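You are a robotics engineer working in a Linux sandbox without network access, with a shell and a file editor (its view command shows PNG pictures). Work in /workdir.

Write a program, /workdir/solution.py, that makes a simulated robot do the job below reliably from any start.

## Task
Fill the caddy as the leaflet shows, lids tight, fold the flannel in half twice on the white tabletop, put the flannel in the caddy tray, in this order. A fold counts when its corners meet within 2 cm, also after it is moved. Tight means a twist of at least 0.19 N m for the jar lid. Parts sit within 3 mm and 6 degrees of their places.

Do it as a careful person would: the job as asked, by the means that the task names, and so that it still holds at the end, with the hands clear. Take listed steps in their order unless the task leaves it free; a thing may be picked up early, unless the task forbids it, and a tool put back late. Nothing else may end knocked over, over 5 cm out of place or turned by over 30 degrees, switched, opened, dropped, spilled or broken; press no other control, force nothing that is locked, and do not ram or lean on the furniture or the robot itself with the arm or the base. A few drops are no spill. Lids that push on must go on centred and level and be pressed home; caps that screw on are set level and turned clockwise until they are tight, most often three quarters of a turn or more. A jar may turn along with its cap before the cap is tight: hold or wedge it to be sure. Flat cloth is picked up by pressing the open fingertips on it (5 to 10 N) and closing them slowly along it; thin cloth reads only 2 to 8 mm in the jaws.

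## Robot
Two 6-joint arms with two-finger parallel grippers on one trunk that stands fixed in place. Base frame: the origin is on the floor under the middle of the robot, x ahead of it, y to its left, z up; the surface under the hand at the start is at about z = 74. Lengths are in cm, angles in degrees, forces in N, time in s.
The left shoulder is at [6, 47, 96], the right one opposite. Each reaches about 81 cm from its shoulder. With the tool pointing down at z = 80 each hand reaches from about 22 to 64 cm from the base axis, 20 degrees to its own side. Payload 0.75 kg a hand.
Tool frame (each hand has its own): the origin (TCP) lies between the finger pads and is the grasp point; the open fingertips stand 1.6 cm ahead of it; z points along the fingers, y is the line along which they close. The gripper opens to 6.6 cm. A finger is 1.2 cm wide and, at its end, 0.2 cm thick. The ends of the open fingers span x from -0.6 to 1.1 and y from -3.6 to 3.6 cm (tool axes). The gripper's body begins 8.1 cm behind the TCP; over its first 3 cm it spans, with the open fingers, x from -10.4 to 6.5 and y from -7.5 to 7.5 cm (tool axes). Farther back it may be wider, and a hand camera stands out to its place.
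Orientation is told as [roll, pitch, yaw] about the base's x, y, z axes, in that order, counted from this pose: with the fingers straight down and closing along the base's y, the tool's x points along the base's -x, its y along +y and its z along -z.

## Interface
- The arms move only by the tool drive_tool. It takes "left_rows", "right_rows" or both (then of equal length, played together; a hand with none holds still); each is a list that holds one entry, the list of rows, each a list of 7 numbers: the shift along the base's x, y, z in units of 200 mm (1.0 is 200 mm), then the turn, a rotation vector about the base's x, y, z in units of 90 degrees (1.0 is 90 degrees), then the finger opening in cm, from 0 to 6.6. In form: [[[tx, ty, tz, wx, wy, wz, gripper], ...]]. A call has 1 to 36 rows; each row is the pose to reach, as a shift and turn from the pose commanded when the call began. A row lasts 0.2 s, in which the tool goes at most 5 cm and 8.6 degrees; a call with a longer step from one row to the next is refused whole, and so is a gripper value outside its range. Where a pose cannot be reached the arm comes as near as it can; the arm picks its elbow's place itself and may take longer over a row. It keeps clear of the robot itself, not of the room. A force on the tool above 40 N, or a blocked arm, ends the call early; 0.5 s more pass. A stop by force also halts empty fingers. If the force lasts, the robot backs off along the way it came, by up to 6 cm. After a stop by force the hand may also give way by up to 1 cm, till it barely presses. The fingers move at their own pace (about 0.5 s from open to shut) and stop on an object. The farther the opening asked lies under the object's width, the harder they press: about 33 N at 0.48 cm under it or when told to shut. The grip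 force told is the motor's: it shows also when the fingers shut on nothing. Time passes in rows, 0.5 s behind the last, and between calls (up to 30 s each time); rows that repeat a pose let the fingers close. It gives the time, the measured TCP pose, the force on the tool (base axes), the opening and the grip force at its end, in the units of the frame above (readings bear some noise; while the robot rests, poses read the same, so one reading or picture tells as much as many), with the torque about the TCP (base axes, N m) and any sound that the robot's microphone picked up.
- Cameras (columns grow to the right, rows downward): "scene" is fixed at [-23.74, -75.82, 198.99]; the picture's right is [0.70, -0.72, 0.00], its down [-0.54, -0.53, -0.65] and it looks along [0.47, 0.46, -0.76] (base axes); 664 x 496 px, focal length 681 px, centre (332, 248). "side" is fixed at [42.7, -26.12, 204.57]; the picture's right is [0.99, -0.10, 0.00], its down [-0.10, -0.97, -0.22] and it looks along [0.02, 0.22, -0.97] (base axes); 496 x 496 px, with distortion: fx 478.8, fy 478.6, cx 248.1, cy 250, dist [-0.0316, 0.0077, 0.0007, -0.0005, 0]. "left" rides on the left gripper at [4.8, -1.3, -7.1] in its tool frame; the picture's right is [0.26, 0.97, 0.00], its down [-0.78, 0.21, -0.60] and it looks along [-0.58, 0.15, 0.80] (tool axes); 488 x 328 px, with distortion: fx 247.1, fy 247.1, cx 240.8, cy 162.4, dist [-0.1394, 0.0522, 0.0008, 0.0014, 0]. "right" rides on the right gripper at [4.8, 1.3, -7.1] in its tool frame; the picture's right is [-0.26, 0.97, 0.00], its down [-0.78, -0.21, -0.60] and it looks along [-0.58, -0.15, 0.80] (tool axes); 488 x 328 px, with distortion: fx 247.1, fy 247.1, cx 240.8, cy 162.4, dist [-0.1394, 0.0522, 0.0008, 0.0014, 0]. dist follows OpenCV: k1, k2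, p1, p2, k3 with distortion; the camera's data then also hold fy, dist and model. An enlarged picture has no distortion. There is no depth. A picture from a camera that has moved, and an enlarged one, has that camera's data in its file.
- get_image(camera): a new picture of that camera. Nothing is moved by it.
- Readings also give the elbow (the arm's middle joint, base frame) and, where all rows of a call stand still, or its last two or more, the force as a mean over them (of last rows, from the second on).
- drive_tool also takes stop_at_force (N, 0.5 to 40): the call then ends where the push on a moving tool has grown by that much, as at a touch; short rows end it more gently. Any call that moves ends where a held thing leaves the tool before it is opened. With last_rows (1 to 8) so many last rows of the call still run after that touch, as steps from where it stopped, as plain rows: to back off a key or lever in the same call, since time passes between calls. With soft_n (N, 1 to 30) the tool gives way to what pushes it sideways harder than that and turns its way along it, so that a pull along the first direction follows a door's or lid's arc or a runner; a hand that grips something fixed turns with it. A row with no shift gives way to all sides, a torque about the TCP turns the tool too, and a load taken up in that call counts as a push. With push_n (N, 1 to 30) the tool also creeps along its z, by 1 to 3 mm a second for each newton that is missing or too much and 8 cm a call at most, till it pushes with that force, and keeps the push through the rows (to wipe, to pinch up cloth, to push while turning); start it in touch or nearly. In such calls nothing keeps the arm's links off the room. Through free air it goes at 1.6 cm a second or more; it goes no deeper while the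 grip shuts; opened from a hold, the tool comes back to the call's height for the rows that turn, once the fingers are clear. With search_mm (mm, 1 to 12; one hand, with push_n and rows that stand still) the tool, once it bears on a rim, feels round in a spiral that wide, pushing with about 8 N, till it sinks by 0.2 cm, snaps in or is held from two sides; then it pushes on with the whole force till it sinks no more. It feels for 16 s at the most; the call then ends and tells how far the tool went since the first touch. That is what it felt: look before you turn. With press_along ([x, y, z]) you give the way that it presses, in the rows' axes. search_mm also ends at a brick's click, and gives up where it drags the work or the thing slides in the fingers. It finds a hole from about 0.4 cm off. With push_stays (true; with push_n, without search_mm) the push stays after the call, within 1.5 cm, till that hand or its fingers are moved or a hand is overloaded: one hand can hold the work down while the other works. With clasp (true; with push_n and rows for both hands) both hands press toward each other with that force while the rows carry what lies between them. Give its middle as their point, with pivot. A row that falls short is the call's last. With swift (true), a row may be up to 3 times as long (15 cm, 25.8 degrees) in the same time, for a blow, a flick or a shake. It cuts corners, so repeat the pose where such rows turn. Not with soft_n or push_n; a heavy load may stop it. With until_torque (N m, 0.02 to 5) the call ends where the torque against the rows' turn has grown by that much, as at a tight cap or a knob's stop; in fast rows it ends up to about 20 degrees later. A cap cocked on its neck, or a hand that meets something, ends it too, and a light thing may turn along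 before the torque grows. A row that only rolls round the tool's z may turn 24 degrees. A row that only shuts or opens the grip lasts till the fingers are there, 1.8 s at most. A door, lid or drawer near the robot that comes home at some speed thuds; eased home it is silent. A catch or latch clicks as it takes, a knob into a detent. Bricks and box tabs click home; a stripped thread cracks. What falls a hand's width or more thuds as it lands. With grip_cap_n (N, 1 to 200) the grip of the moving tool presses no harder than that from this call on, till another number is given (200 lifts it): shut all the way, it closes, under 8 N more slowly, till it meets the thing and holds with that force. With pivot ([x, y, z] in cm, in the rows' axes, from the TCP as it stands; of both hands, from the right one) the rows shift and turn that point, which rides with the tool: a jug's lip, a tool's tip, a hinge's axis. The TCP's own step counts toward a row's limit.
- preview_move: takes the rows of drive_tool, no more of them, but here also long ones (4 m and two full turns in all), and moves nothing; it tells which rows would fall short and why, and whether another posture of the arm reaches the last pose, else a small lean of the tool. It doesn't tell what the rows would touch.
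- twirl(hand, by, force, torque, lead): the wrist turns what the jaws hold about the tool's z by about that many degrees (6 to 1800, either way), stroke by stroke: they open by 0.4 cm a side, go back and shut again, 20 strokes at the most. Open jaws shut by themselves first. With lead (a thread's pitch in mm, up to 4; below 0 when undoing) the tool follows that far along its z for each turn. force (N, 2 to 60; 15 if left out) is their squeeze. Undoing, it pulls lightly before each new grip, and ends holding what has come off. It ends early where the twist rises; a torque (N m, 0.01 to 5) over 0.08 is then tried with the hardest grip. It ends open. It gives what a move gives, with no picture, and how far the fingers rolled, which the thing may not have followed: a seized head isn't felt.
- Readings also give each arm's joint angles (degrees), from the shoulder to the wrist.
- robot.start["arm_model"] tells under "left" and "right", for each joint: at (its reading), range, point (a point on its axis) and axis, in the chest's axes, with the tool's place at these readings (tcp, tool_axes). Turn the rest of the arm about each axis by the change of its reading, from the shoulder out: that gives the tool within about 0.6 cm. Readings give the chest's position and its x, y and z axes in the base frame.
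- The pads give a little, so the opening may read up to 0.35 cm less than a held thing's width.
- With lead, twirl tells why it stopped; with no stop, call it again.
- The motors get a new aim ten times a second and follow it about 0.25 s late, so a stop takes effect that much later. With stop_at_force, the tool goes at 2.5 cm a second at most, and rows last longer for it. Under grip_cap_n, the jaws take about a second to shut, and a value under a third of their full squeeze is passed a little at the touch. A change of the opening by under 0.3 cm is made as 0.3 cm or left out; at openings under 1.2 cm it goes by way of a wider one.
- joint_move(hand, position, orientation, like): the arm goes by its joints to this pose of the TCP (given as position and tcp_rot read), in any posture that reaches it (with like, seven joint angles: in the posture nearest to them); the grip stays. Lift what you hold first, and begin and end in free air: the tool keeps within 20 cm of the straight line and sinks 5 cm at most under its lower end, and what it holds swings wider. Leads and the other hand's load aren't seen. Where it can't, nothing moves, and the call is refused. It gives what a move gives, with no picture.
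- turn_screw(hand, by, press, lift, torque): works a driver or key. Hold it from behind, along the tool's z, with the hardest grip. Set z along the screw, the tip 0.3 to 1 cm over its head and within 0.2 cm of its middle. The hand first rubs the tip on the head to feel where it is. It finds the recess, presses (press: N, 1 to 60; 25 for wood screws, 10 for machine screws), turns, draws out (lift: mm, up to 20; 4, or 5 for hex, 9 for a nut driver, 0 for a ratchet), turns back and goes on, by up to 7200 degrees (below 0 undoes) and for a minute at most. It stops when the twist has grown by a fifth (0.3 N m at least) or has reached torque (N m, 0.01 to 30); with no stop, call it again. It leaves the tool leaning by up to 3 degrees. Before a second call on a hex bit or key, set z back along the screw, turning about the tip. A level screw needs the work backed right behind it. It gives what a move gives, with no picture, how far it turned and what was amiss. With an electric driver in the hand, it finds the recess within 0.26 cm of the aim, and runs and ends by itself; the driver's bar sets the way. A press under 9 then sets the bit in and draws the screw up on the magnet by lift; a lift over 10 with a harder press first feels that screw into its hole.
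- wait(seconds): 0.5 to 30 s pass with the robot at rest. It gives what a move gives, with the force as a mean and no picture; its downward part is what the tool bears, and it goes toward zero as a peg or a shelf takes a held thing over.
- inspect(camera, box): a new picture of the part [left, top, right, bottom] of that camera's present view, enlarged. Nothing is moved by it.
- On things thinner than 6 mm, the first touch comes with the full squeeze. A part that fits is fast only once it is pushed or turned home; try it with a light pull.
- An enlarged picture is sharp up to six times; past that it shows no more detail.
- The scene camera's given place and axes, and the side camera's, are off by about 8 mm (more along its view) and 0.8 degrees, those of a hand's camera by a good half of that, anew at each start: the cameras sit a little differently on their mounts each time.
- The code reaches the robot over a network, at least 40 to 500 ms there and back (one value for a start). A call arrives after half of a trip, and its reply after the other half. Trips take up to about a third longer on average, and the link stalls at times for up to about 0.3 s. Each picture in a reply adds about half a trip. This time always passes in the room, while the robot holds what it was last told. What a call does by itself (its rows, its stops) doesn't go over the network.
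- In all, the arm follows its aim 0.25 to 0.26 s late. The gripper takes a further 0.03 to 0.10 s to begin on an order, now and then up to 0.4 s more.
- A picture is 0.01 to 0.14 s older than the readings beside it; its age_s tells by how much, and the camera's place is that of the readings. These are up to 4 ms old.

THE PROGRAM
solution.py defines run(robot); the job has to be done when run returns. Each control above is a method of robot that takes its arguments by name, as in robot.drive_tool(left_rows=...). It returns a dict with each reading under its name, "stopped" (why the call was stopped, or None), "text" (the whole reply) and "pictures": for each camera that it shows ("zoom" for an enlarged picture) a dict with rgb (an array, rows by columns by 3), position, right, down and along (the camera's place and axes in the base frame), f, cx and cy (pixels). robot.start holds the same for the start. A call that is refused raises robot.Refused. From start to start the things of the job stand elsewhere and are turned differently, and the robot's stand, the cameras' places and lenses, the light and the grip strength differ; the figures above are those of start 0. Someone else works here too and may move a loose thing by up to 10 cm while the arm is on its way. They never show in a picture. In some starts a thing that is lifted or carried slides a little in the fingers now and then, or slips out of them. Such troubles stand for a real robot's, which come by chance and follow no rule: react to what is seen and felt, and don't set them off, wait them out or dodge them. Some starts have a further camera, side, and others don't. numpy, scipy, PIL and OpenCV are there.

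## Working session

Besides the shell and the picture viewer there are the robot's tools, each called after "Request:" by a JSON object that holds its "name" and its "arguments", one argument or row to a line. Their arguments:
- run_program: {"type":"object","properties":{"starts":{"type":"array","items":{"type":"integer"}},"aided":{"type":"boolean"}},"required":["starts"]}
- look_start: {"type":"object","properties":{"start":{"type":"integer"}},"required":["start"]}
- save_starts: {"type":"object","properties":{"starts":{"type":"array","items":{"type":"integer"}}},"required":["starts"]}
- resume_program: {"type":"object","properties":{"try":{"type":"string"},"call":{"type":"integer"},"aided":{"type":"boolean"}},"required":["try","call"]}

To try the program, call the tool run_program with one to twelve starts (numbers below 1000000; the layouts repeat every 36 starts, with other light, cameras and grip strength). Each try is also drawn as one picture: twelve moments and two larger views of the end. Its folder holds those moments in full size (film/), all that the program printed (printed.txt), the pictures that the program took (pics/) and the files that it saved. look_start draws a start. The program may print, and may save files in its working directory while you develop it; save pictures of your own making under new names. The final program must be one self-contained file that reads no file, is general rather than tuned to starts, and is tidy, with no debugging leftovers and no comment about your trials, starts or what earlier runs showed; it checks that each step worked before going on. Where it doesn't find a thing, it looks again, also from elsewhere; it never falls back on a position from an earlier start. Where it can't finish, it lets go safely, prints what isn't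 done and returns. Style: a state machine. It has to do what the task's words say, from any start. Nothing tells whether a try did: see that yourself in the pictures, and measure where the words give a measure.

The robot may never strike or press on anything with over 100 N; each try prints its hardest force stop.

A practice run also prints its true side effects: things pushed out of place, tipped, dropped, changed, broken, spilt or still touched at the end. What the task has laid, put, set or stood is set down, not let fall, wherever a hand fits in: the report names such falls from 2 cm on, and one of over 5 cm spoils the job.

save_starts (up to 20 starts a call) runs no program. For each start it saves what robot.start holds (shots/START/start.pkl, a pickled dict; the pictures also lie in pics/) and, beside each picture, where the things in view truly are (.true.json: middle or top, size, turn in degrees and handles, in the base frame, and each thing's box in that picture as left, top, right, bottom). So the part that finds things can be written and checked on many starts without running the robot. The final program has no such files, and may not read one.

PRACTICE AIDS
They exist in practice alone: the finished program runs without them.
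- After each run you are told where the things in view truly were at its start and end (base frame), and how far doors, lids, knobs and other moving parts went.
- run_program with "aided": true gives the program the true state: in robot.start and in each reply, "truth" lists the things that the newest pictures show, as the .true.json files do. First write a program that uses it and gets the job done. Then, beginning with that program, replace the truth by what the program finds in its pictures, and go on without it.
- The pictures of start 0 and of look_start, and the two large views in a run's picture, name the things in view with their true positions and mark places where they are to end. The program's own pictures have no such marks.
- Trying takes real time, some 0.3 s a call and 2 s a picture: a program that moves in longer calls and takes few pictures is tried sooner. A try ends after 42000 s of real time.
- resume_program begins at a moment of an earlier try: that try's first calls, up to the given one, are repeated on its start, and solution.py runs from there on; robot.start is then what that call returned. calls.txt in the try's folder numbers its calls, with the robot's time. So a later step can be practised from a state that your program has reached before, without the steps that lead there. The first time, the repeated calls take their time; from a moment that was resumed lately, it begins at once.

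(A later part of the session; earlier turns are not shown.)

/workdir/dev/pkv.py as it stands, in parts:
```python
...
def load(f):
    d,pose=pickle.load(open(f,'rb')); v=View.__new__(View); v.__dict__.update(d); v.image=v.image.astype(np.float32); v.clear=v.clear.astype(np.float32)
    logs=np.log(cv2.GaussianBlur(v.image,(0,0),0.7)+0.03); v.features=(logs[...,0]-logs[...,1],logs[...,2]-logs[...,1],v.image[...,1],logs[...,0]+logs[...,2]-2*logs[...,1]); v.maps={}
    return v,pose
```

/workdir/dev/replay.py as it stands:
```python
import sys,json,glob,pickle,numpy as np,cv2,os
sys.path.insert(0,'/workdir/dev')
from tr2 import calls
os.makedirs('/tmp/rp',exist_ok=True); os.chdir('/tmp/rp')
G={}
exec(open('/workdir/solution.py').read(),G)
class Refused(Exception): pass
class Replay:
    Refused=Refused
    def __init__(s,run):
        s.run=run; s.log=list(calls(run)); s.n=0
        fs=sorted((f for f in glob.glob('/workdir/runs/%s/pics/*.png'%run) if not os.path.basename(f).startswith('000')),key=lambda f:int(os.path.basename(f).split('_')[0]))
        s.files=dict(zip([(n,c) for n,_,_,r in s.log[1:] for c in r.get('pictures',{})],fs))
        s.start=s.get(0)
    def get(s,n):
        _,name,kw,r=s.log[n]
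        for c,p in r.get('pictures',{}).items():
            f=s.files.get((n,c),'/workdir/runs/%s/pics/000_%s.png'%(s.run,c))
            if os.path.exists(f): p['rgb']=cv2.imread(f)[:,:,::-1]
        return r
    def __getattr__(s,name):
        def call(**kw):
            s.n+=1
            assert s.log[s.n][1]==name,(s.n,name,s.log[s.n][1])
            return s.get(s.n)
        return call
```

```bash
cd /workdir && cat dev/c2.sh && dev/c2.sh 172 2>&1 | cut -c1-260 | head -120
```

```text
#!/bin/bash
# compact cloth results of a run
cd /workdir; for d in runs/$1*; do echo -n "${d#runs/*start}: "; tr '\n' ' ' < $d/debug.txt | grep -oE "gaps \[[^]]*\]|grip [0-9.]+ Q|clamp [0-9.]+ Q-tip( [-0-9.]+){3}|seen err( [-0-9.]+){2}|Q-tip( [-0-9.]+){3} Emoved( [-0-9.]+){2}|end SPREAD [0-9.]+ Q-E( [-0-9.]+){3}|scoop [0-9.]+|AGAIN|true( [0-9]+\.[0-9]){4}|TRAY [^|]*|tray SPREAD [0-9.]+|TROUBLE [0-9]+" | awk '/gaps/{g=$0;next} {if(g)printf "%s|",g; g=""; printf "%s|",$0}' | sed 's/SPREAD //g; s/  */ /g'; echo; done
10045: TROUBLE 81|TROUBLE 88|TROUBLE 95|TROUBLE 102|TROUBLE 109|TROUBLE 116|
10046: TROUBLE 109|TROUBLE 161|TROUBLE 236|TROUBLE 288|TROUBLE 338|TROUBLE 389|
10047: gaps [0.3 0.4]|grip 0.21 Q|clamp 0.32 Q-tip -0.3 -1.7 0.8|seen err -0.6 0.4|Q-tip 1.0 -1.4 0.7 Emoved 0.5 0.7|end 4.88 Q-E -2.3 0.1 2.4|scoop 0.32|true 7.1 9.6 10.3 10.3|TRAY [-1. 0.] (-1, 0, 0) |tray 2.68|
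10048: gaps [0.3 0.5]|grip 0.25 Q|clamp 0.22 Q-tip -2.2 -2.9 1.8|seen err -0.2 0.3|Q-tip 0.7 -3.0 2.3 Emoved 1.5 1.5|end 1.07 Q-E 0.1 -0.5 0.5|scoop 0.39|true 8.8 9.8 10.0 10.1|TRAY [-1. -0.] (-1, 0, 0) UNCURL -30.0 |tray 1.82|
10049: gaps [0.5 0.7]|grip 0.25 Q|clamp 0.23 Q-tip -2.6 -2.0 1.9|seen err 0.4 -0.1|Q-tip 0.1 -2.6 2.2 Emoved 0.6 0.4|end 1.24 Q-E 0.2 -0.5 0.5|scoop 0.34|true 8.7 9.6 9.9 9.9|TRAY [-1. 0.] (-1, 0, 0) UNCURL -30.0 |tray 0.81|
10050: gaps [0.6 1.3]|grip 0.24 Q|clamp 0.24 Q-tip -2.4 -1.1 2.5|seen err -0.2 -0.4|Q-tip 0.4 -1.3 2.8 Emoved 1.2 1.0|end 1.05 Q-E -0.2 0.5 0.4|scoop 0.32|true 8.7 10.0 10.3 10.2|TRAY [-1. 0.] (-1, 0, 0) UNCURL -14.0 |tray 1.12|
10051: gaps [0.4 0.4]|TROUBLE 647|gaps [0.4 0.5]|TROUBLE 675|gaps [0.4 0.5]|TROUBLE 715|gaps [0.4 0.4]|TROUBLE 743|gaps [0.4 0.5]|grip 0.22 Q|clamp 0.24 Q-tip -1.1 -1.5 1.3|seen err 0.0 -4.0|Q-tip -0.4 -2.3 0.8 Emoved 0.4 0.2|seen err -1.0 -3.5|Q-tip -0.2 -2.4
10052: gaps [0.3 0.4]|grip 0.26 Q|clamp 0.30 Q-tip -1.2 -2.1 1.1|seen err -0.2 -0.1|Q-tip 0.5 -1.8 1.1 Emoved 1.1 1.0|end 2.94 Q-E -1.3 -0.4 1.1|scoop 0.30|true 7.7 10.0 10.6 10.7|TRAY [-1. 0.] (-1, 0, 0) UNCURL -30.0 |tray 2.95|
10053: TROUBLE 127|TROUBLE 153|TROUBLE 175|TROUBLE 197|TROUBLE 219|TROUBLE 246|
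10054: TROUBLE 74|gaps [0.2 0.4]|grip 0.24 Q|clamp 0.27 Q-tip -1.9 -2.0 1.4|seen err 0.3 0.2|Q-tip 0.0 -1.8 1.5 Emoved 0.6 0.5|end 2.98 Q-E -1.2 -0.6 1.2|scoop 0.31|true 7.6 9.4 10.4 10.5|TRAY [-1. -0.] (-1, 0, 0) UNCURL -14.0 |tray 3.06|
10055: gaps [0.2 0.3]|TROUBLE 494|gaps [0.2 0.4]|grip 0.24 Q|clamp 0.18 Q-tip -2.0 -0.9 -0.1|seen err 0.8 -3.6|Q-tip -4.2 4.2 0.4 Emoved 0.7 0.2|seen err -0.5 1.5|Q-tip -4.6 2.3 1.0 Emoved 0.6 0.6|end 16.46 Q-E -7.9 5.8 2.6|scoop 0.54|AGAIN|TRAY [-1. -0.] (-1,
10056: gaps [0.6 1.3]|grip 0.24 Q|clamp 0.27 Q-tip -2.2 -1.7 2.1|seen err 0.0 -0.1|Q-tip 0.3 -2.1 1.9 Emoved 0.8 1.1|end 1.60 Q-E -0.9 -0.7 0.4|scoop 0.33|true 8.6 10.0 10.8 10.6|TRAY [-1. -0.] (-1, 0, 0) |tray 1.23|
```

```bash
cd /workdir && cat dev/exp88.py | head -220; cat dev/mk2.sh dev/final.sh
```

```text
def main(robot):
    robot=Logged(robot); job=Job(robot); job.run()
    key='/workdir/cache/c2_'+'_'.join(str(v) for v in robot.start['left_position']+robot.start['right_position'])
    job.scout.park(job.rig.right); job.eyes.look('scene'); tell(robot,job.eyes,*NAME.values())
_cal=Job.calibrate
def _calibrate(self):
    nxt=_cal(self); robot=self.robot
    _pk.dump((self.eyes.errors,self.eyes.caddy),open('/workdir/cache/c2_'+'_'.join(str(v) for v in robot.start['left_position']+robot.start['right_position']),'wb'))
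    return nxt
_calibrate.__name__='calibrate'; Job.calibrate=_calibrate
#!/bin/bash
cd /workdir; rm -f cache/count; cat src/*.py dev/harness.py dev/calib0.py dev/show.py "$@" > solution.py; python3 -m py_compile solution.py && echo ok
#!/bin/bash
cd /workdir; python3 - <<'Q'
import glob
parts=[''.join(l for l in open(f) if not l.rstrip().endswith('#dbg')).strip('\n') for f in sorted(glob.glob('src/*.py'))]
open('solution.py','w').write('\n\n\n'.join(parts)+'\n')
Q
python3 -m py_compile solution.py && wc -l solution.py; grep -nE "dbg|spy_|show\(|tell\(|open\(" solution.py
```

```bash
cd /workdir && grep -n "def spy_fold" -A60 dev/*.py | grep -v "^dev/exp" | cut -d- -f3- | cut -c1-260 | head -90; grep -n "def spy_slide" -A14 dev/harness.py dev/show.py | cut -c1-240
```

```text
dev/show.py:37:def spy_fold(me,label,what=None):
    robot=me.rig.robot; L,R=me.rig.arms
    if 'flannel' not in getattr(robot,'truth',{}): return
    if isinstance(what,Arm): zoom(me,label,what.side)
    elif label in('back','laid','end','hang','tray'): zoom(me,label,at=R.tip*[1,1,0]+[{'back':10}.get(label,-5),6*(label!='tray'),75],r=17)
    elif label in('L','R','mid'): me.eyes.look('right')
    C=np.array(robot.truth['flannel']['own_corners']); f=lambda v:' '.join('%.1f'%x for x in v)
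    if label=='begin':
        i=np.argsort(C[:,0]); me._o=[*sorted(i[:2],key=lambda k:-C[k,2]),*sorted(i[2:],key=lambda k:-C[k,2])]; me._T=C[me._o]; _dbg.write('\nF2'); return
    C=C[me._o]; Q,E=C[:2].mean(0),C[2:].mean(0)
    if label in('grip','ramp'): s='%.2f Q %s'%(L.width,f((Q-me._T[:2].mean(0))[:2]))
    elif label=='clamp': s='%.2f Q-tip %s d %s'%(R.width,f(Q-R.tip),f(C[0]-C[1]))
    elif label=='back': s='E %s'%f(E[:2])
    elif label=='seen': s='err %s yaw %.0f'%(f((what.corners[3]-E)[:2]),math.degrees(heading(-what.inward(LEFT)))); me._E=E
    elif label in('laid','mid'): s='Q-tip %s Emoved %s missL %s missR %s'%(f(Q-R.tip),f((E-me._E)[:2]),*(f(a.tip-carry(what[a],TIP)) for a in (L,R))); me._R=R.tip
    elif label in 'LR': s='Q-E %s Em %s Rm %s'%(f(Q-E),f((E-me._E)[:2]),f(R.tip-me._R))
    else: s='SPREAD %.2f Q-E %s Emoved %s'%(length(C[:,None]-C).max(),f(Q-E),f((E-me._E)[:2]))
    _dbg.write(' | %s %s'%(label,s)+'\n'*(label=='end')); _dbg.flush()
def spy_stow(me,label,what):
    robot=me.rig.robot; R=me.rig.right
    if 'flannel' not in getattr(robot,'truth',{}): return
    zoom(me,label,'right') if label=='scoop' else zoom(me,label,at=R.tip*[1,1,0]+[0,0,78],r=18)
    C=np.array(robot.truth['flannel']['own_corners']); f=lambda v:' '.join('%.1f'%x for x in v)
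    if label=='scoop': me._u=np.argsort(-C[:,2])
    C=C[me._u]
    if label=='scoop': s='%.2f pushed %s'%(R.width,f((C-what.spot(FAR,0))@what.inward(NEAR)))
    elif label=='hang': s='%.1f true %s'%(what,f(R.tip[2]-C[:,2]))
    else: c=robot.truth['caddy']; P=table_pose(*c['centre'][:2],c['yaw']); D=C-carry(P,[*TRAY_MIDDLE,0]); s='SPREAD %.2f along %s side %s z %.1f'%(length(C[:,None]-C).max(),f(-D@what),f(D@np.cross(UP,what)),C[:,2].max()-74)
    _dbg.write(' | %s %s'%(label,s)+'\n'*(label=='tray')); _dbg.flush()
def spy_slide(me,arm):
    robot=me.rig.robot
    if arm.side=='left':
        me.nl=getattr(me,'nl',0)+1; jpg('lslid%d'%me.nl,me.eyes.look('right',arm.tip-2*UP,6)); jpg('lside%d'%me.nl,me.eyes.look('left')); return
    if 'flannel' not in getattr(robot,'truth',{}): return
    C0=np.array(robot.truth['flannel']['own_corners']); zoom(me,'slid' if me.rig.left.grip>1 else 'under',arm.side); C=np.array(robot.truth['flannel']['own_corners'])
    _dbg.write(' | slid moved %s'%(C-C0)[np.argsort(-C[:,2]),:2].round(1).tolist())
def spy_strip(me,arm):
    jpg('strip',me.eyes.look(arm.side)); T=getattr(me.rig.robot,'truth',{})
    dbg('STRIP',arm.force,arm.place,T.get('flannel',{}).get('own_corners'))
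dev/show.py:66:def spy_slide(me,arm):
dev/show.py-67-    robot=me.rig.robot
dev/show.py-68-    if arm.side=='left':
dev/show.py-69-        me.nl=getattr(me,'nl',0)+1; jpg('lslid%d'%me.nl,me.eyes.look('right',arm.tip-2*UP,6)); jpg('lside%d'%me.nl,me.eyes.look('left')); return
dev/show.py-70-    if 'flannel' not in getattr(robot,'truth',{}): return
dev/show.py-71-    C0=np.array(robot.truth['flannel']['own_corners']); zoom(me,'slid' if me.rig.left.grip>1 else 'under',arm.side); C=np.array(robot.truth['flannel']['own_corners'])
dev/show.py-72-    _dbg.write(' | slid moved %s'%(C-C0)[np.argsort(-C[:,2]),:2].round(1).tolist())
dev/show.py-73-def spy_strip(me,arm):
dev/show.py-74-    jpg('strip',me.eyes.look(arm.side)); T=getattr(me.rig.robot,'truth',{})
dev/show.py-75-    dbg('STRIP',arm.force,arm.place,T.get('flannel',{}).get('own_corners'))
```

```bash
cd /workdir && for s in 10047 10052 10054 10048 10049 10050 10056; do echo == $s; grep -E "ramp|clamp|CORNER|INSETS|SLID right|FOLD2 begin|begin" runs/172_start$s/debug.txt | head -9 | cut -c1-330; done; ls runs/172_start10047 | head -80
```

```text
== 10047
 | grip 0.21 Q -0.1 0.2 | ramp 0.21 Q -0.7 2.2SLID right [ 3.5 10.5 -8.8] [-0.03 -0.16 -0.17]
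CORNER [2.49 4.03]
SLID right [ 2.6 12.2 -7.1] [ 0.07 -0.18 -0.14]
CORNER [2.3  3.15]
SLID right [ 3.4 11.2 -8.4] [ 0.12 -0.17 -0.18]
CORNER [2.44 1.9 ]
 | clamp 0.32 Q-tip -0.3 -1.7 0.8 d -2.6 -1.0 2.1INSETS 11.83 1.18
 | seen err -0.6 0.4 yaw 13 | laid Q-tip 1.0 -1.4 0.7 Emoved 0.5 0.7 missL -0.1 -0.6 0.2 missR -1.0 0.8 0.4CORNER [4.34 1.34]
SLID right [ -4.6 -12.3   4.9] [-0.04  0.03  0.03]
== 10052
 | grip 0.26 Q 0.1 0.6 | ramp 0.26 Q 0.0 2.4SLID right [ 2.5 10.3 -6.6] [-0.18 -0.08 -0.16]
CORNER [3.18 3.37]
SLID right [ 2.1 10.9 -7.8] [ 0.01 -0.01 -0.03]
CORNER [2.8  2.34]
 | clamp 0.30 Q-tip -1.2 -2.1 1.1 d -2.4 -0.8 1.9INSETS 11.57 1.5
 | seen err -0.2 -0.1 yaw 3 | laid Q-tip 0.5 -1.8 1.1 Emoved 1.1 1.0 missL -0.6 -0.8 0.4 missR -0.8 1.0 0.5CORNER [4.71 1.35]
SLID right [ -4.5 -11.1   5.9] [0.02 0.18 0.01]
== 10054
 | grip 0.24 Q -0.4 0.5 | ramp 0.24 Q -0.4 2.4SLID right [ 2.3 12.6 -8. ] [-0.07 -0.12 -0.15]
CORNER [3.45 3.95]
SLID right [ 2.1 12.7 -7.2] [-0.14 -0.03 -0.1 ]
CORNER [3.12 2.63]
SLID right [ 3.2 11.2 -7.7] [-0.16  0.03 -0.09]
CORNER [3.11 2.21]
 | clamp 0.27 Q-tip -1.9 -2.0 1.4 d -2.3 -0.8 2.0INSETS 12.26 1.4
 | seen err 0.3 0.2 yaw 5 | laid Q-tip 0.0 -1.8 1.5 Emoved 0.6 0.5 missL -0.6 -0.9 0.6 missR -0.8 0.8 0.3CORNER [4.36 1.38]
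SLID right [ -5.4 -13.1   7. ] [ 0.13  0.03 -0.01]
== 10048
 | grip 0.25 Q -0.4 0.7 | ramp 0.25 Q -0.4 2.4SLID right [ 2.9  9.1 -7.4] [-0.08 -0.12  0.  ]
CORNER [2.67 2.57]
 | clamp 0.22 Q-tip -2.2 -2.9 1.8 d -0.1 -0.1 0.3INSETS 10.82 1.68
 | seen err -0.2 0.3 yaw 6 | laid Q-tip 0.7 -3.0 2.3 Emoved 1.5 1.5 missL -0.3 -0.6 0.3 missR 0.0 0.9 0.8CORNER [4.23 1.26]
SLID right [ -5.3 -10.8   6.2] [-0.22  0.03  0.03]
== 10049
 | grip 0.25 Q 0.1 0.5 | ramp 0.25 Q 0.0 2.4SLID right [ 2.5 12.2 -7. ] [ 0.01 -0.26 -0.05]
CORNER [2.51 2.56]
 | clamp 0.23 Q-tip -2.6 -2.0 1.9 d 0.0 -0.3 0.2INSETS 10.36 1.67
 | seen err 0.4 -0.1 yaw 4 | laid Q-tip 0.1 -2.6 2.2 Emoved 0.6 0.4 missL -0.1 -0.4 0.2 missR -0.1 0.9 0.9CORNER [3.23 2.51]
SLID right [ -6.1 -13.3   7.5] [ 0.28 -0.29  0.04]
== 10050
 | grip 0.24 Q 0.2 0.2 | ramp 0.24 Q 0.2 2.2SLID right [ 1.8 11.8 -5.4] [ 0.16 -0.35 -0.08]
CORNER [2.79 2.84]
SLID right [ 2.3 12.4 -5.8] [ 0.17 -0.4  -0.08]
CORNER [2.76 2.41]
 | clamp 0.24 Q-tip -2.4 -1.1 2.5 d -0.3 0.8 -0.4INSETS 11.29 1.56
 | seen err -0.2 -0.4 yaw 4 | laid Q-tip 0.4 -1.3 2.8 Emoved 1.2 1.0 missL -0.5 -0.4 0.2 missR -0.3 0.9 0.5CORNER [4.21 1.67]
SLID right [ -5.8 -12.9   7.9] [ 0.41 -0.31 -0.02]
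== 10056
 | grip 0.24 Q -0.4 0.4 | ramp 0.24 Q -0.4 2.4SLID right [ 1.6 11.8 -7.9] [ 0.25 -0.12 -0.01]
CORNER [2.61 2.78]
SLID right [ 3.6 12.  -6.5] [ 0.08 -0.19 -0.03]
CORNER [2.57 2.3 ]
 | clamp 0.27 Q-tip -2.2 -1.7 2.1 d 0.0 0.7 -0.4INSETS 11.17 1.48
 | seen err 0.0 -0.1 yaw 4 | laid Q-tip 0.3 -2.1 1.9 Emoved 0.8 1.1 missL -0.4 -0.8 0.1 missR -0.4 0.9 0.3CORNER [4.11 1.02]
SLID right [ -6.5 -14.    8.4] [-0.11 -0.08  0.  ]
001_pick_jar.jpg
001_pick_jar.pk
002_hold_jar.jpg
002_hold_jar.pk
003_hold_jar.jpg
003_hold_jar.pk
004_pick_jar.jpg
004_pick_jar.pk
005_hold_jar.jpg
005_hold_jar.pk
006_hold_jar.jpg
006_hold_jar.pk
007_hold_jar.jpg
007_hold_jar.pk
008_caddy_.jpg
008_caddy_.pk
009_done_jar.jpg
009_done_jar.pk
010_caddy_.jpg
010_caddy_.pk
011_pick_sieve.jpg
011_pick_sieve.pk
012_hold_sieve.jpg
012_hold_sieve.pk
013_hold_sieve.jpg
013_hold_sieve.pk
014_pick_sieve.jpg
014_pick_sieve.pk
015_hold_sieve.jpg
015_hold_sieve.pk
016_hold_sieve.jpg
016_hold_sieve.pk
017_hold_sieve.jpg
017_hold_sieve.pk
018_caddy_.jpg
018_caddy_.pk
019_done_sieve.jpg
019_done_sieve.pk
020_caddy_.jpg
020_caddy_.pk
021_pick_lid.jpg
021_pick_lid.pk
022_hold_lid.jpg
022_hold_lid.pk
023_hold_lid.jpg
023_hold_lid.pk
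024_pick_lid.jpg
024_pick_lid.pk
025_hold_lid.jpg
025_hold_lid.pk
026_hold_lid.jpg
026_hold_lid.pk
027_hold_lid.jpg
027_hold_lid.pk
028_caddy_.jpg
028_caddy_.pk
029_done_lid.jpg
029_done_lid.pk
030_caddy_.jpg
030_caddy_.pk
031_pick_bottle.jpg
031_pick_bottle.pk
032_hold_bottle.jpg
032_hold_bottle.pk
033_hold_bottle.jpg
033_hold_bottle.pk
034_hold_bottle.jpg
034_hold_bottle.pk
035_caddy_.jpg
035_caddy_.pk
036_done_bottle.jpg
036_done_bottle.pk
037_caddy_.jpg
037_caddy_.pk
038_pick_cap.jpg
038_pick_cap.pk
039_hold_cap.jpg
039_hold_cap.pk
040_hold_cap.jpg
040_hold_cap.pk
```

```bash
cd /workdir && ls runs/172_start10047 | grep -vE "^[0-9]{3}_(pick|hold|done|caddy)" ; grep -n "def zoom" -A10 dev/show.py | cut -c1-250; cat dev/pm.sh
```

```text
056_swing_loupe.jpg
056_swing_loupe.pk
069_swing_brush.jpg
069_swing_brush.pk
back.jpg
calls.txt
clamp.jpg
debug.txt
end.jpg
film
film.png
grip.jpg
hang.jpg
laid.jpg
log.pkl
lside1.jpg
lside2.jpg
lslid1.jpg
lslid2.jpg
pics
printed.txt
ramp.jpg
scoop.jpg
slid.jpg
solution.py
tray.jpg
under.jpg
31:def zoom(me,name,cam='scene',at=None,r=14):
32-    robot=me.rig.robot
33-    if cam=='scene' and 'side' in robot.start['pictures']:
34-        p=robot.start['pictures']['side']; d=at-np.array(p['position']); z=d@p['along']; u,v,k=p['cx']+p['f']*(d@p['right'])/z,p['cy']+p['f']*(d@p['down'])/z,p['f']*r/z
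35-        cv2.imwrite(name+'.jpg',robot.inspect(camera='side',box=[int(u-k*4/3),int(v-k),int(u+k*4/3),int(v+k)])['pictures']['zoom']['rgb'][:,:,::-1])
36-    else: jpg(name,me.eyes.look(cam,at,r) if cam=='scene' else me.eyes.look(cam))
37-def spy_fold(me,label,what=None):
38-    robot=me.rig.robot; L,R=me.rig.arms
39-    if 'flannel' not in getattr(robot,'truth',{}): return
40-    if isinstance(what,Arm): zoom(me,label,what.side)
41-    elif label in('back','laid','end','hang','tray'): zoom(me,label,at=R.tip*[1,1,0]+[{'back':10}.get(label,-5),6*(label!='tray'),75],r=17)
#!/bin/bash
# usage: pm.sh height cols file...   (files relative to runs/)
cd /workdir; h=$1; c=$2; shift 2; python3 - <<P
import glob,cv2,numpy as np
ims=[]
for n in "$*".split():
    for f in sorted(glob.glob('runs/'+n)):
        im=cv2.imread(f); H=$h; W=H*7//5; s=min(H/im.shape[0],W/im.shape[1]); im=cv2.resize(im,None,fx=s,fy=s,interpolation=cv2.INTER_AREA); o=np.zeros((H,W,3),np.uint8); o[:im.shape[0],:im.shape[1]]=im[:H,:W]
        cv2.putText(o,f.split('start')[1].replace('pics/','')[:-4],(3,14),0,.5,(0,200,255),1); ims.append(o)
while len(ims)%$c: ims.append(ims[0]*0)
cv2.imwrite('view/m.png',np.vstack([np.hstack(ims[i:i+$c]) for i in range(0,len(ims),$c)]))
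P
```

```bash
cd /workdir && dev/pm.sh 300 3 172_start10047/{ramp,under,clamp}.jpg 172_start10054/{ramp,under,clamp}.jpg 172_start10049/{ramp,under,clamp}.jpg 172_start10056/{ramp,under,clamp}.jpg
```

```text
(no output)
```

View /workdir/view/m.png

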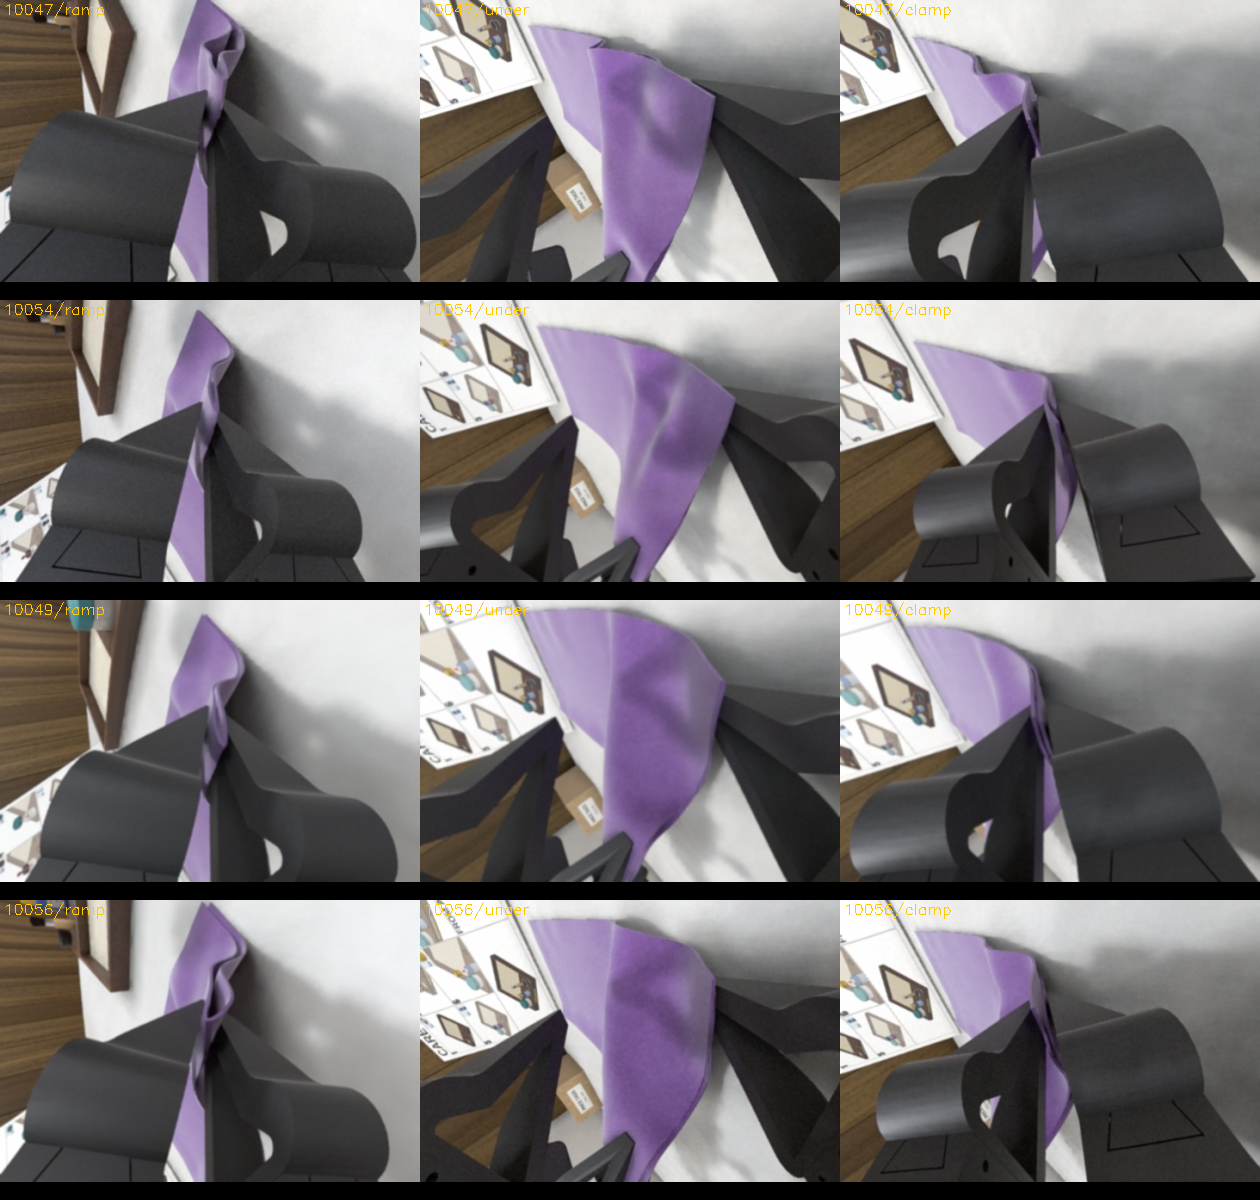

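```bash
cd /workdir && grep -n "HAND_SKIN\|def hand_gap" -B1 -A16 src/50_bench.py | head -70; grep -n "def room_gap" -A14 src/50_bench.py; cat dev/tq19.py | head -40
```

```text
20-
21:HAND_SKIN = box_points(HAND_BOXES, 4)
22-
23-# What the robot keeps off its own platform and waist joints: rail, bracket, camera, open fingers and wrist.
24-GUARDED = box_points(((-1.1, 1.1, 6.7, -12.2, -7.6), (-10.4, 0.0, 3.5, -13.0, -9.3), (2.5, 4.8, 1.0, -11.0, -7.4),
25-                      (-1.1, 1.5, 4.8, -8.0, -1.8), (-3.0, 3.0, 3.0, -24.0, -9.0)), 6)
26-PLATFORM_EDGE, PLATFORM_TOP, WAIST_RADIUS = 19.4, 84.6, 10.0
27-
28-
29:def hand_gap(points, width):
30-    """How far the hand, open that wide, stays from points given in its own frame."""
31-    x, y, z = points[:, 0], np.abs(points[:, 1]), points[:, 2]
32-    low, high, thick = (np.interp(-z, -FINGER[:, 0], FINGER[:, k]) for k in (1, 2, 3))
33-    boxes = ((low, high, width / 2 + thick, -8.1, FINGER[0, 0]), *HAND_BOXES)
34-    return min(np.max([a - x, x - b, y - half, back - z, z - front], axis=0).min(initial=9.0)
35-               for a, b, half, back, front in boxes)
36-
37-
38-class Bench:
39-    """The parts' places, and a map of where the tabletop is bare or covered by the flannel."""
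40-
41-    STEP = 0.4
42-
43-    def __init__(self, eyes):
44-        self.eyes = eyes
45-        self.loose = {}
72:    def room_gap(self, pose):
73-        """How far the hand stays inside the space above the things; far below zero if it meets the robot."""
74-        x, y, z = carry(pose, HAND_CORNERS).T
75-        guarded = carry(pose, GUARDED)
76-        gap = min((guarded[:, ::2] - (PLATFORM_EDGE, PLATFORM_TOP)).max(1).min(),
77-                  *(length((guarded - arm.kin.shoulder)[:, :2]).min() - WAIST_RADIUS for arm in self.eyes.rig.arms))
78-        far = self.far[0] if self.eyes.caddy is None else max(self.far[0], self.caddy_rim()[:, 0].max() + 1.0)
79-        return -9.0 if gap < 0 else min((far + 0.3 * (z - TABLE_Z) - x).min() + 1.0, (self.far[1] - y).min() + 1.0,
80-                                        gap + 0.9)
81-
82-    def chart(self, view):
83-        """Enter what a picture shows of the tabletop, where it shows it best."""
84-        uv = view.project(self.grid)
85-        sight = self.grid - view.eye
86-        sharpness = ((sample(view.clear, uv) > 0.99) * (unit(sight) @ view.pose[:3, 2] > 0.6)
import sys; sys.path.insert(0,'/workdir/dev')
from replay import *
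globals().update(G); G['dbg']=lambda *a: print(*[np.round(x,2) if not isinstance(x,(str,list)) else (np.array(x).tolist() if isinstance(x,list) else x) for x in a])
def job_for(run):
    r=Replay(run); J=Job(r); cached_calibration(r,J.rig,J.eyes,J.scout); return r,J
def at(r,J,n):
    k=n
    while 'right_position' not in r.log[k][3]: k-=1
    for a in J.rig.arms: a.read(r.log[k][3])
    r.n=n-1
if __name__=='__main__':
    r,J=job_for('156_start10015'); F=J.fitter; R=J.rig.right
    at(r,J,420); F.held=inverse(R.pose)@frame(None,carry(R.pose,PAD)-4.1*UP); F.held[1,3]=0
    for n in (420,423,425): at(r,J,n); F.check_hold(R,BRUSH,J.eyes.look('right'))
    h=F.held
    for n in (425,436,448):
        at(r,J,n)
        try: F.check_swing(R,BRUSH)
        except Trouble as e: print(e)
    ims=[]
    for n,ang in ((425,0),(436,-3),(436,-6)):
        at(r,J,n); v=J.eyes.look('right'); b=R.pose@h; pv=frame(R.pose[:3,:3],carry(b,5.4*UP)); P=pv@frame(rot_y(math.radians(ang)))@inverse(pv)@b
        for im in (np.clip(v.image*255,0,255).astype(np.uint8)[:,:,::-1],cv2.cvtColor((255*v.material('beech')*(.5+.5*v.clear)).astype(np.uint8),cv2.COLOR_GRAY2BGR)):
            im=cv2.resize(im[80:200,210:266],None,fx=4,fy=4,interpolation=cv2.INTER_CUBIC)
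            for u in v.project(carry(P,BRUSH.edges(v,P).points)): cv2.circle(im,tuple(((u-[210,80]+.5)*4).astype(int)),1,(0,0,255),-1)
            ims.append(im)
    cv2.imwrite('/workdir/view/m.png',np.hstack(ims))
    r,J=job_for('156_start10017'); L=J.rig.left
    for f in sorted(glob.glob('/workdir/runs/155_start10017/pics/*_left.json')):
        if not 80<int(os.path.basename(f)[:3])<106: continue
        p=json.load(open(f)); p['rgb']=cv2.imread(f[:-4]+'png')[:,:,::-1]
        L.q=L.kin.backward(given_pose(p)@inverse(L.given_mount)); v=View(p,L.pose@L.mount,J.eyes.white['left'])
        for fg in finger_points(6.6): v.hide(carry(L.pose,fg))
        t=np.array([38.1,59.6,74.]); fit=fit_standing(v,JAR,t,2.1)
        d=J.bench.detect(v,JAR); print(f[-14:],d and d.pose[:2,3].round(1)); 0 and print('angle',round(angle_between(v.eye-t,UP)),'blobs',[np.round(b[:2]).tolist() for b in colour_blobs(v,JAR)][:8],'true fit',round(fit.support,2),fit.count,fit.pose[:2,3].round(1))
        if 0 and '093' in f: cv2.imwrite('/workdir/view/m.png',np.hstack([p['rgb'][:,:,::-1],cv2.cvtColor((255*v.material('shade')*v.clear).astype(np.uint8),cv2.COLOR_GRAY2BGR)]))
```

```bash
cd /workdir && for r in 161 162; do for d in runs/${r}_*; do echo -n "${d#runs/*start}: "; tr '\n' ' ' < $d/debug.txt | grep -oE "ramp [0-9.]+ Q( [-0-9.]+){2}|clamp [0-9.]+ Q-tip( [-0-9.]+){3} d( [-0-9.]+){3}" | tr '\n' '|'; echo; done; done
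```

```text
10021: ramp 0.27 Q -0.1 1.5|clamp 0.24 Q-tip -2.5 -2.0 2.1 d 0.0 -0.1 0.2|
10022: ramp 0.28 Q -0.1 1.1|clamp 0.24 Q-tip -2.0 -2.6 2.3 d 0.2 0.3 0.5|
10023: ramp 0.26 Q -0.1 1.8|clamp 0.26 Q-tip -2.4 -2.2 2.1 d 0.0 -0.1 0.2|
10024: ramp 0.26 Q -0.1 1.9|clamp 0.26 Q-tip -3.1 -1.8 2.5 d 0.0 -0.4 0.2|
10025: ramp 0.26 Q 0.1 2.1|clamp 0.22 Q-tip -1.9 -0.1 2.1 d 0.1 -0.6 0.2|
10026: ramp 0.23 Q 0.0 1.4|clamp 0.27 Q-tip -2.6 -1.9 2.3 d 0.0 0.0 0.2|
10027: ramp 0.25 Q -0.1 1.7|clamp 0.25 Q-tip -2.7 -2.4 2.1 d 0.0 0.0 0.2|
10028: 
10029: ramp 0.26 Q -0.0 1.9|clamp 0.24 Q-tip -2.4 -1.2 2.2 d 0.0 -0.4 0.3|
10030: ramp 0.25 Q 0.0 2.0|clamp 0.25 Q-tip -2.7 -1.3 2.6 d 0.0 0.3 -0.2|
10031: ramp 0.22 Q -0.2 1.8|clamp 0.24 Q-tip -2.1 -1.6 2.0 d 0.0 0.0 0.2|
10032: ramp 0.22 Q -0.6 0.9|clamp 0.22 Q-tip -1.7 -4.1 0.9 d 0.0 0.0 0.6|
10033: 
10034: ramp 0.27 Q 0.1 2.1|clamp 0.23 Q-tip -2.8 -1.5 2.2 d 0.0 -0.6 0.5|
10035: ramp 0.26 Q -0.1 1.6|clamp 0.26 Q-tip -3.0 -1.1 2.6 d 0.2 -0.3 0.2|
10036: ramp 0.34 Q -0.2 0.7|clamp 0.27 Q-tip -2.9 -1.1 2.4 d -0.1 0.0 0.4|
10037: ramp 0.22 Q -0.3 2.1|clamp 0.22 Q-tip -3.5 -1.6 2.2 d -0.1 0.5 0.4|
10038: ramp 0.24 Q 0.0 2.2|clamp 0.24 Q-tip -3.6 -1.5 2.9 d 0.0 0.0 0.2|
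10039: 
10040: 
10041: ramp 0.25 Q -0.1 0.3|clamp 0.22 Q-tip -2.6 -0.9 2.4 d -0.2 0.2 0.4|
10042: ramp 0.26 Q -0.0 1.8|clamp 0.26 Q-tip -2.6 -1.2 2.3 d 0.1 -0.3 0.2|
10043: ramp 0.23 Q 0.0 1.2|clamp 0.27 Q-tip -2.9 -1.2 2.1 d 0.1 0.3 0.2|
10044: ramp 0.24 Q 0.2 2.1|clamp 0.24 Q-tip -2.6 -0.9 2.3 d 0.2 -0.5 0.4|
```

```bash
cd /workdir && grep -l "to_do *= *\[\]" dev/exp*.py | sort -V | tail -8; for f in $(grep -l "to_do *= *\[\]" dev/exp*.py | sort -V | tail -3); do echo "== $f"; cut -c1-220 $f | head -14; done; cat dev/calib0.py | cut -c1-200; for r in $(seq 138 171); do echo -n "$r: "; ls -d runs/${r}_* 2>/dev/null | sed 's/.*start//' | tr '\n' ' '; echo; done
```

```text
dev/exp60.py
dev/exp61.py
== dev/exp60.py
def main(robot):
    robot=Logged(robot); job=Job(robot); cached_calibration(robot,job.rig,job.eyes,job.scout); job.calibrated=True; job.to_do=[]; job.run()
== dev/exp61.py
def main(robot):
    robot=Logged(robot); job=Job(robot); cached_calibration(robot,job.rig,job.eyes,job.scout); job.calibrated=True; job.to_do=[]; job.TRIES=1; job.stow=lambda:None; job.run()
def cached_calibration(robot,rig,eyes,scout):
    key='/workdir/cache/c2_'+'_'.join(str(v) for v in robot.start['left_position']+robot.start['right_position'])
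    if _os.path.exists(key):
        eyes.errors,eyes.caddy=_pk.load(open(key,'rb'))
        for arm,errors in zip(rig.arms,eyes.errors.reshape(2,12)): arm.zero,arm.mount=np.radians(errors[:6]),arm.given_mount@nudge(errors[6:])
    else:
        for k in range(3):
            try: scout.calibrate(); break
            except Trouble as e: dbg('TROUBLE',e)
        _pk.dump((eyes.errors,eyes.caddy),open(key,'wb'))
def counter():
    f='/workdir/cache/count'; import fcntl
    with open(f,'a+') as h:
        fcntl.flock(h,fcntl.LOCK_EX); h.seek(0); n=len(h.read()); h.write('x')
    return n
def resumed_job(raw,run):
    robot=Logged(raw); now=robot.start; robot.start=_pk.load(open('/workdir/runs/%s/log.pkl'%run,'rb'))[3]
    for c,p in robot.start['pictures'].items():
        f='/workdir/runs/%s/pics/000_%s.png'%(run,c)
        p['rgb']=cv2.imread(f)[:,:,::-1] if _os.path.exists(f) else _pk.load(open('/workdir/shots/%s/start.pkl'%run.split('start')[1],'rb'))['pictures'][c]['rgb']
    job=Job(robot); cached_calibration(robot,job.rig,job.eyes,job.scout); job.calibrated=True
    for a in job.rig.arms: a.read(now); a.lag=a.slack(a.q)[0]; a.grip=min(a.width,6.6)
    return robot,job
138: 3602 
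139: 3602 
140: 3602 
141: 3605 3615 3616 3618 3619 3620 3621 3622 3623 3625 
142: 3622 
143: 3625 
144: 3622 
145: 3600 3601 3603 3605 3606 3607 3614 3615 3618 3620 3625 3627 
146: 3600 3601 3608 3609 3610 3614 3615 3624 3626 3629 3630 3631 
147: 7203 7204 7211 7212 7213 7217 7224 7228 7232 7233 7234 7235 
148: 7228 
149: 7203 
150: 7228 
151: 7228 
152: 7203 
153: 7203 
154: 7228 
155: 10008 10009 10011 10012 10013 10014 10015 10016 10017 10018 10019 10020 
156: 10008 10011 10013 10015 10017 
157: 10017 
158: 10017 
159: 10017 
160: 10008 10011 10013 10015 
161: 10021 10022 10023 10024 10025 10026 10027 10028 10029 10030 10031 10032 
162: 10033 10034 10035 10036 10037 10038 10039 10040 10041 10042 10043 10044 
163: 10036 
164: 10041 
165: 10044 
166: 10041 
167: 10044 
168: 10041 
169: 10041 
170: 10041 
171: 10041 
```

```bash
cd /workdir && python3 - <<'P'
import pickle,glob,numpy as np
for d in sorted(glob.glob('runs/16[12]_*')+glob.glob('runs/172_*')):
    try: st=pickle.load(open(d+'/log.pkl','rb'))[3]
    except Exception as e: print(d,e); continue
    T=st.get('truth')
    if isinstance(T,list): T={t['name']:t for t in T}
    P=[(n,np.round((t.get('centre') or t.get('middle') or t.get('top'))[:2]).astype(int).tolist()) for n,t in T.items() if any(k in n for k in('jar','sieve','lid','bottle','cap','loupe','brush','basket','flannel'))]
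    print(d[5:],' '.join('%s(%d,%d)'%(n.split()[-1][:3],*p) for n,p in P))
P
```

```text
161_start10021 jar(28,7) sie(31,43) bot(33,37) lou(44,30) bru(31,31) lid(32,51) cap(48,38) fla(51,5)
161_start10022 jar(23,32) sie(40,34) bot(35,41) lou(47,49) bru(41,44) lid(26,46) cap(22,11) fla(42,12)
161_start10023 jar(53,27) sie(29,30) bot(31,-2) lou(49,49) bru(50,44) lid(36,49) cap(43,26) fla(48,4)
161_start10024 jar(38,27) sie(44,44) bot(29,23) lou(49,34) bru(34,38) lid(29,30) cap(34,53) fla(48,4)
161_start10025 jar(61,40) sie(56,23) bot(36,49) lou(43,36) bru(37,38) lid(30,22) cap(32,36) fla(51,4)
161_start10026 jar(38,36) sie(51,37) bot(57,30) lou(29,10) bru(38,46) lid(28,46) cap(35,51) fla(50,4)
161_start10027 jar(46,29) sie(43,37) bot(38,23) lou(47,55) bru(50,47) lid(33,42) cap(28,24) fla(47,7)
161_start10028 jar(22,-1) sie(49,49) bot(37,53) lou(44,36) bru(32,48) lid(25,30) cap(22,8) fla(44,8)
161_start10029 jar(32,22) sie(27,7) bot(39,30) lou(57,28) bru(44,36) lid(35,39) cap(48,29) fla(48,4)
161_start10030 jar(36,55) sie(34,30) bot(24,21) lou(53,38) bru(39,38) lid(34,44) cap(33,37) fla(45,10)
161_start10031 jar(29,3) sie(39,31) bot(56,54) lou(42,48) bru(27,41) lid(34,47) cap(39,40) fla(48,4)
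161_start10032 jar(53,39) sie(40,40) bot(35,30) lou(27,28) bru(45,46) lid(24,48) cap(24,10) fla(43,10)
162_start10033 jar(31,26) sie(39,28) bot(24,36) lou(23,19) bru(23,40) lid(51,38) cap(23,-10) fla(43,4)
162_start10034 jar(28,0) sie(30,24) bot(52,24) lou(34,36) bru(50,37) lid(38,47) cap(58,38) fla(50,4)
162_start10035 jar(25,25) sie(32,47) bot(52,37) lou(23,-2) bru(37,35) lid(30,39) cap(43,30) fla(43,4)
162_start10036 jar(44,40) sie(41,52) bot(42,24) lou(28,22) bru(45,30) lid(33,38) cap(29,15) fla(47,5)
162_start10037 jar(55,46) sie(38,35) bot(30,54) lou(48,24) bru(44,32) lid(31,27) cap(38,21) fla(48,4)
162_start10038 jar(36,25) sie(46,22) bot(29,4) lou(31,52) bru(46,44) lid(40,38) cap(32,-10) fla(48,4)
162_start10039 jar(56,42) sie(30,-1) bot(32,33) lou(47,27) bru(34,42) lid(28,40) cap(27,25) fla(48,4)
162_start10040 jar(35,26) sie(28,19) bot(52,24) lou(36,35) bru(30,41) lid(31,53) cap(30,8) fla(48,4)
162_start10041 jar(33,28) sie(33,40) bot(49,54) lou(44,34) bru(26,32) lid(54,42) cap(50,23) fla(47,6)
162_start10042 jar(46,53) sie(52,31) bot(40,33) lou(32,42) bru(51,38) lid(34,24) cap(26,34) fla(47,6)
162_start10043 jar(28,5) sie(35,45) bot(43,38) lou(52,31) bru(35,32) lid(53,44) cap(40,22) fla(48,4)
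162_start10044 jar(37,34) sie(38,57) bot(39,25) lou(28,15) bru(44,37) lid(26,41) cap(53,45) fla(48,4)
172_start10045 jar(26,8) sie(52,47) bot(37,20) lou(29,30) bru(50,30) lid(42,35) cap(28,23) fla(48,4)
172_start10046 jar(29,22) sie(52,45) bot(39,38) lou(32,42) bru(40,32) lid(54,37) cap(45,23) fla(46,6)
172_start10047 jar(48,29) sie(60,41) bot(27,12) lou(35,34) bru(30,42) lid(47,53) cap(41,41) fla(50,6)
172_start10048 jar(51,52) sie(41,32) bot(32,-9) lou(28,37) bru(34,33) lid(58,27) cap(48,21) fla(48,4)
172_start10049 jar(38,34) sie(23,14) bot(47,30) lou(32,26) bru(22,41) lid(53,48) cap(38,46) fla(43,10)
172_start10050 jar(28,-2) sie(37,32) bot(31,27) lou(58,35) bru(28,37) lid(35,47) cap(46,27) fla(50,6)
172_start10051 jar(57,28) sie(40,46) bot(48,54) lou(36,22) bru(29,35) lid(43,29) cap(31,28) fla(50,6)
172_start10052 jar(27,20) sie(46,44) bot(35,32) lou(42,53) bru(36,43) lid(45,26) cap(29,11) fla(48,4)
172_start10053 jar(34,51) sie(27,32) bot(51,29) lou(51,36) bru(47,46) lid(34,22) cap(27,21) fla(48,4)
172_start10054 jar(33,37) sie(41,34) bot(55,28) lou(36,24) bru(40,41) lid(49,44) cap(29,26) fla(48,4)
172_start10055 jar(55,42) sie(34,21) bot(39,35) lou(32,51) bru(48,41) lid(52,25) cap(29,0) fla(48,4)
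172_start10056 jar(27,5) sie(59,26) bot(49,34) lou(32,26) bru(27,40) lid(37,52) cap(40,37) fla(48,4)
```

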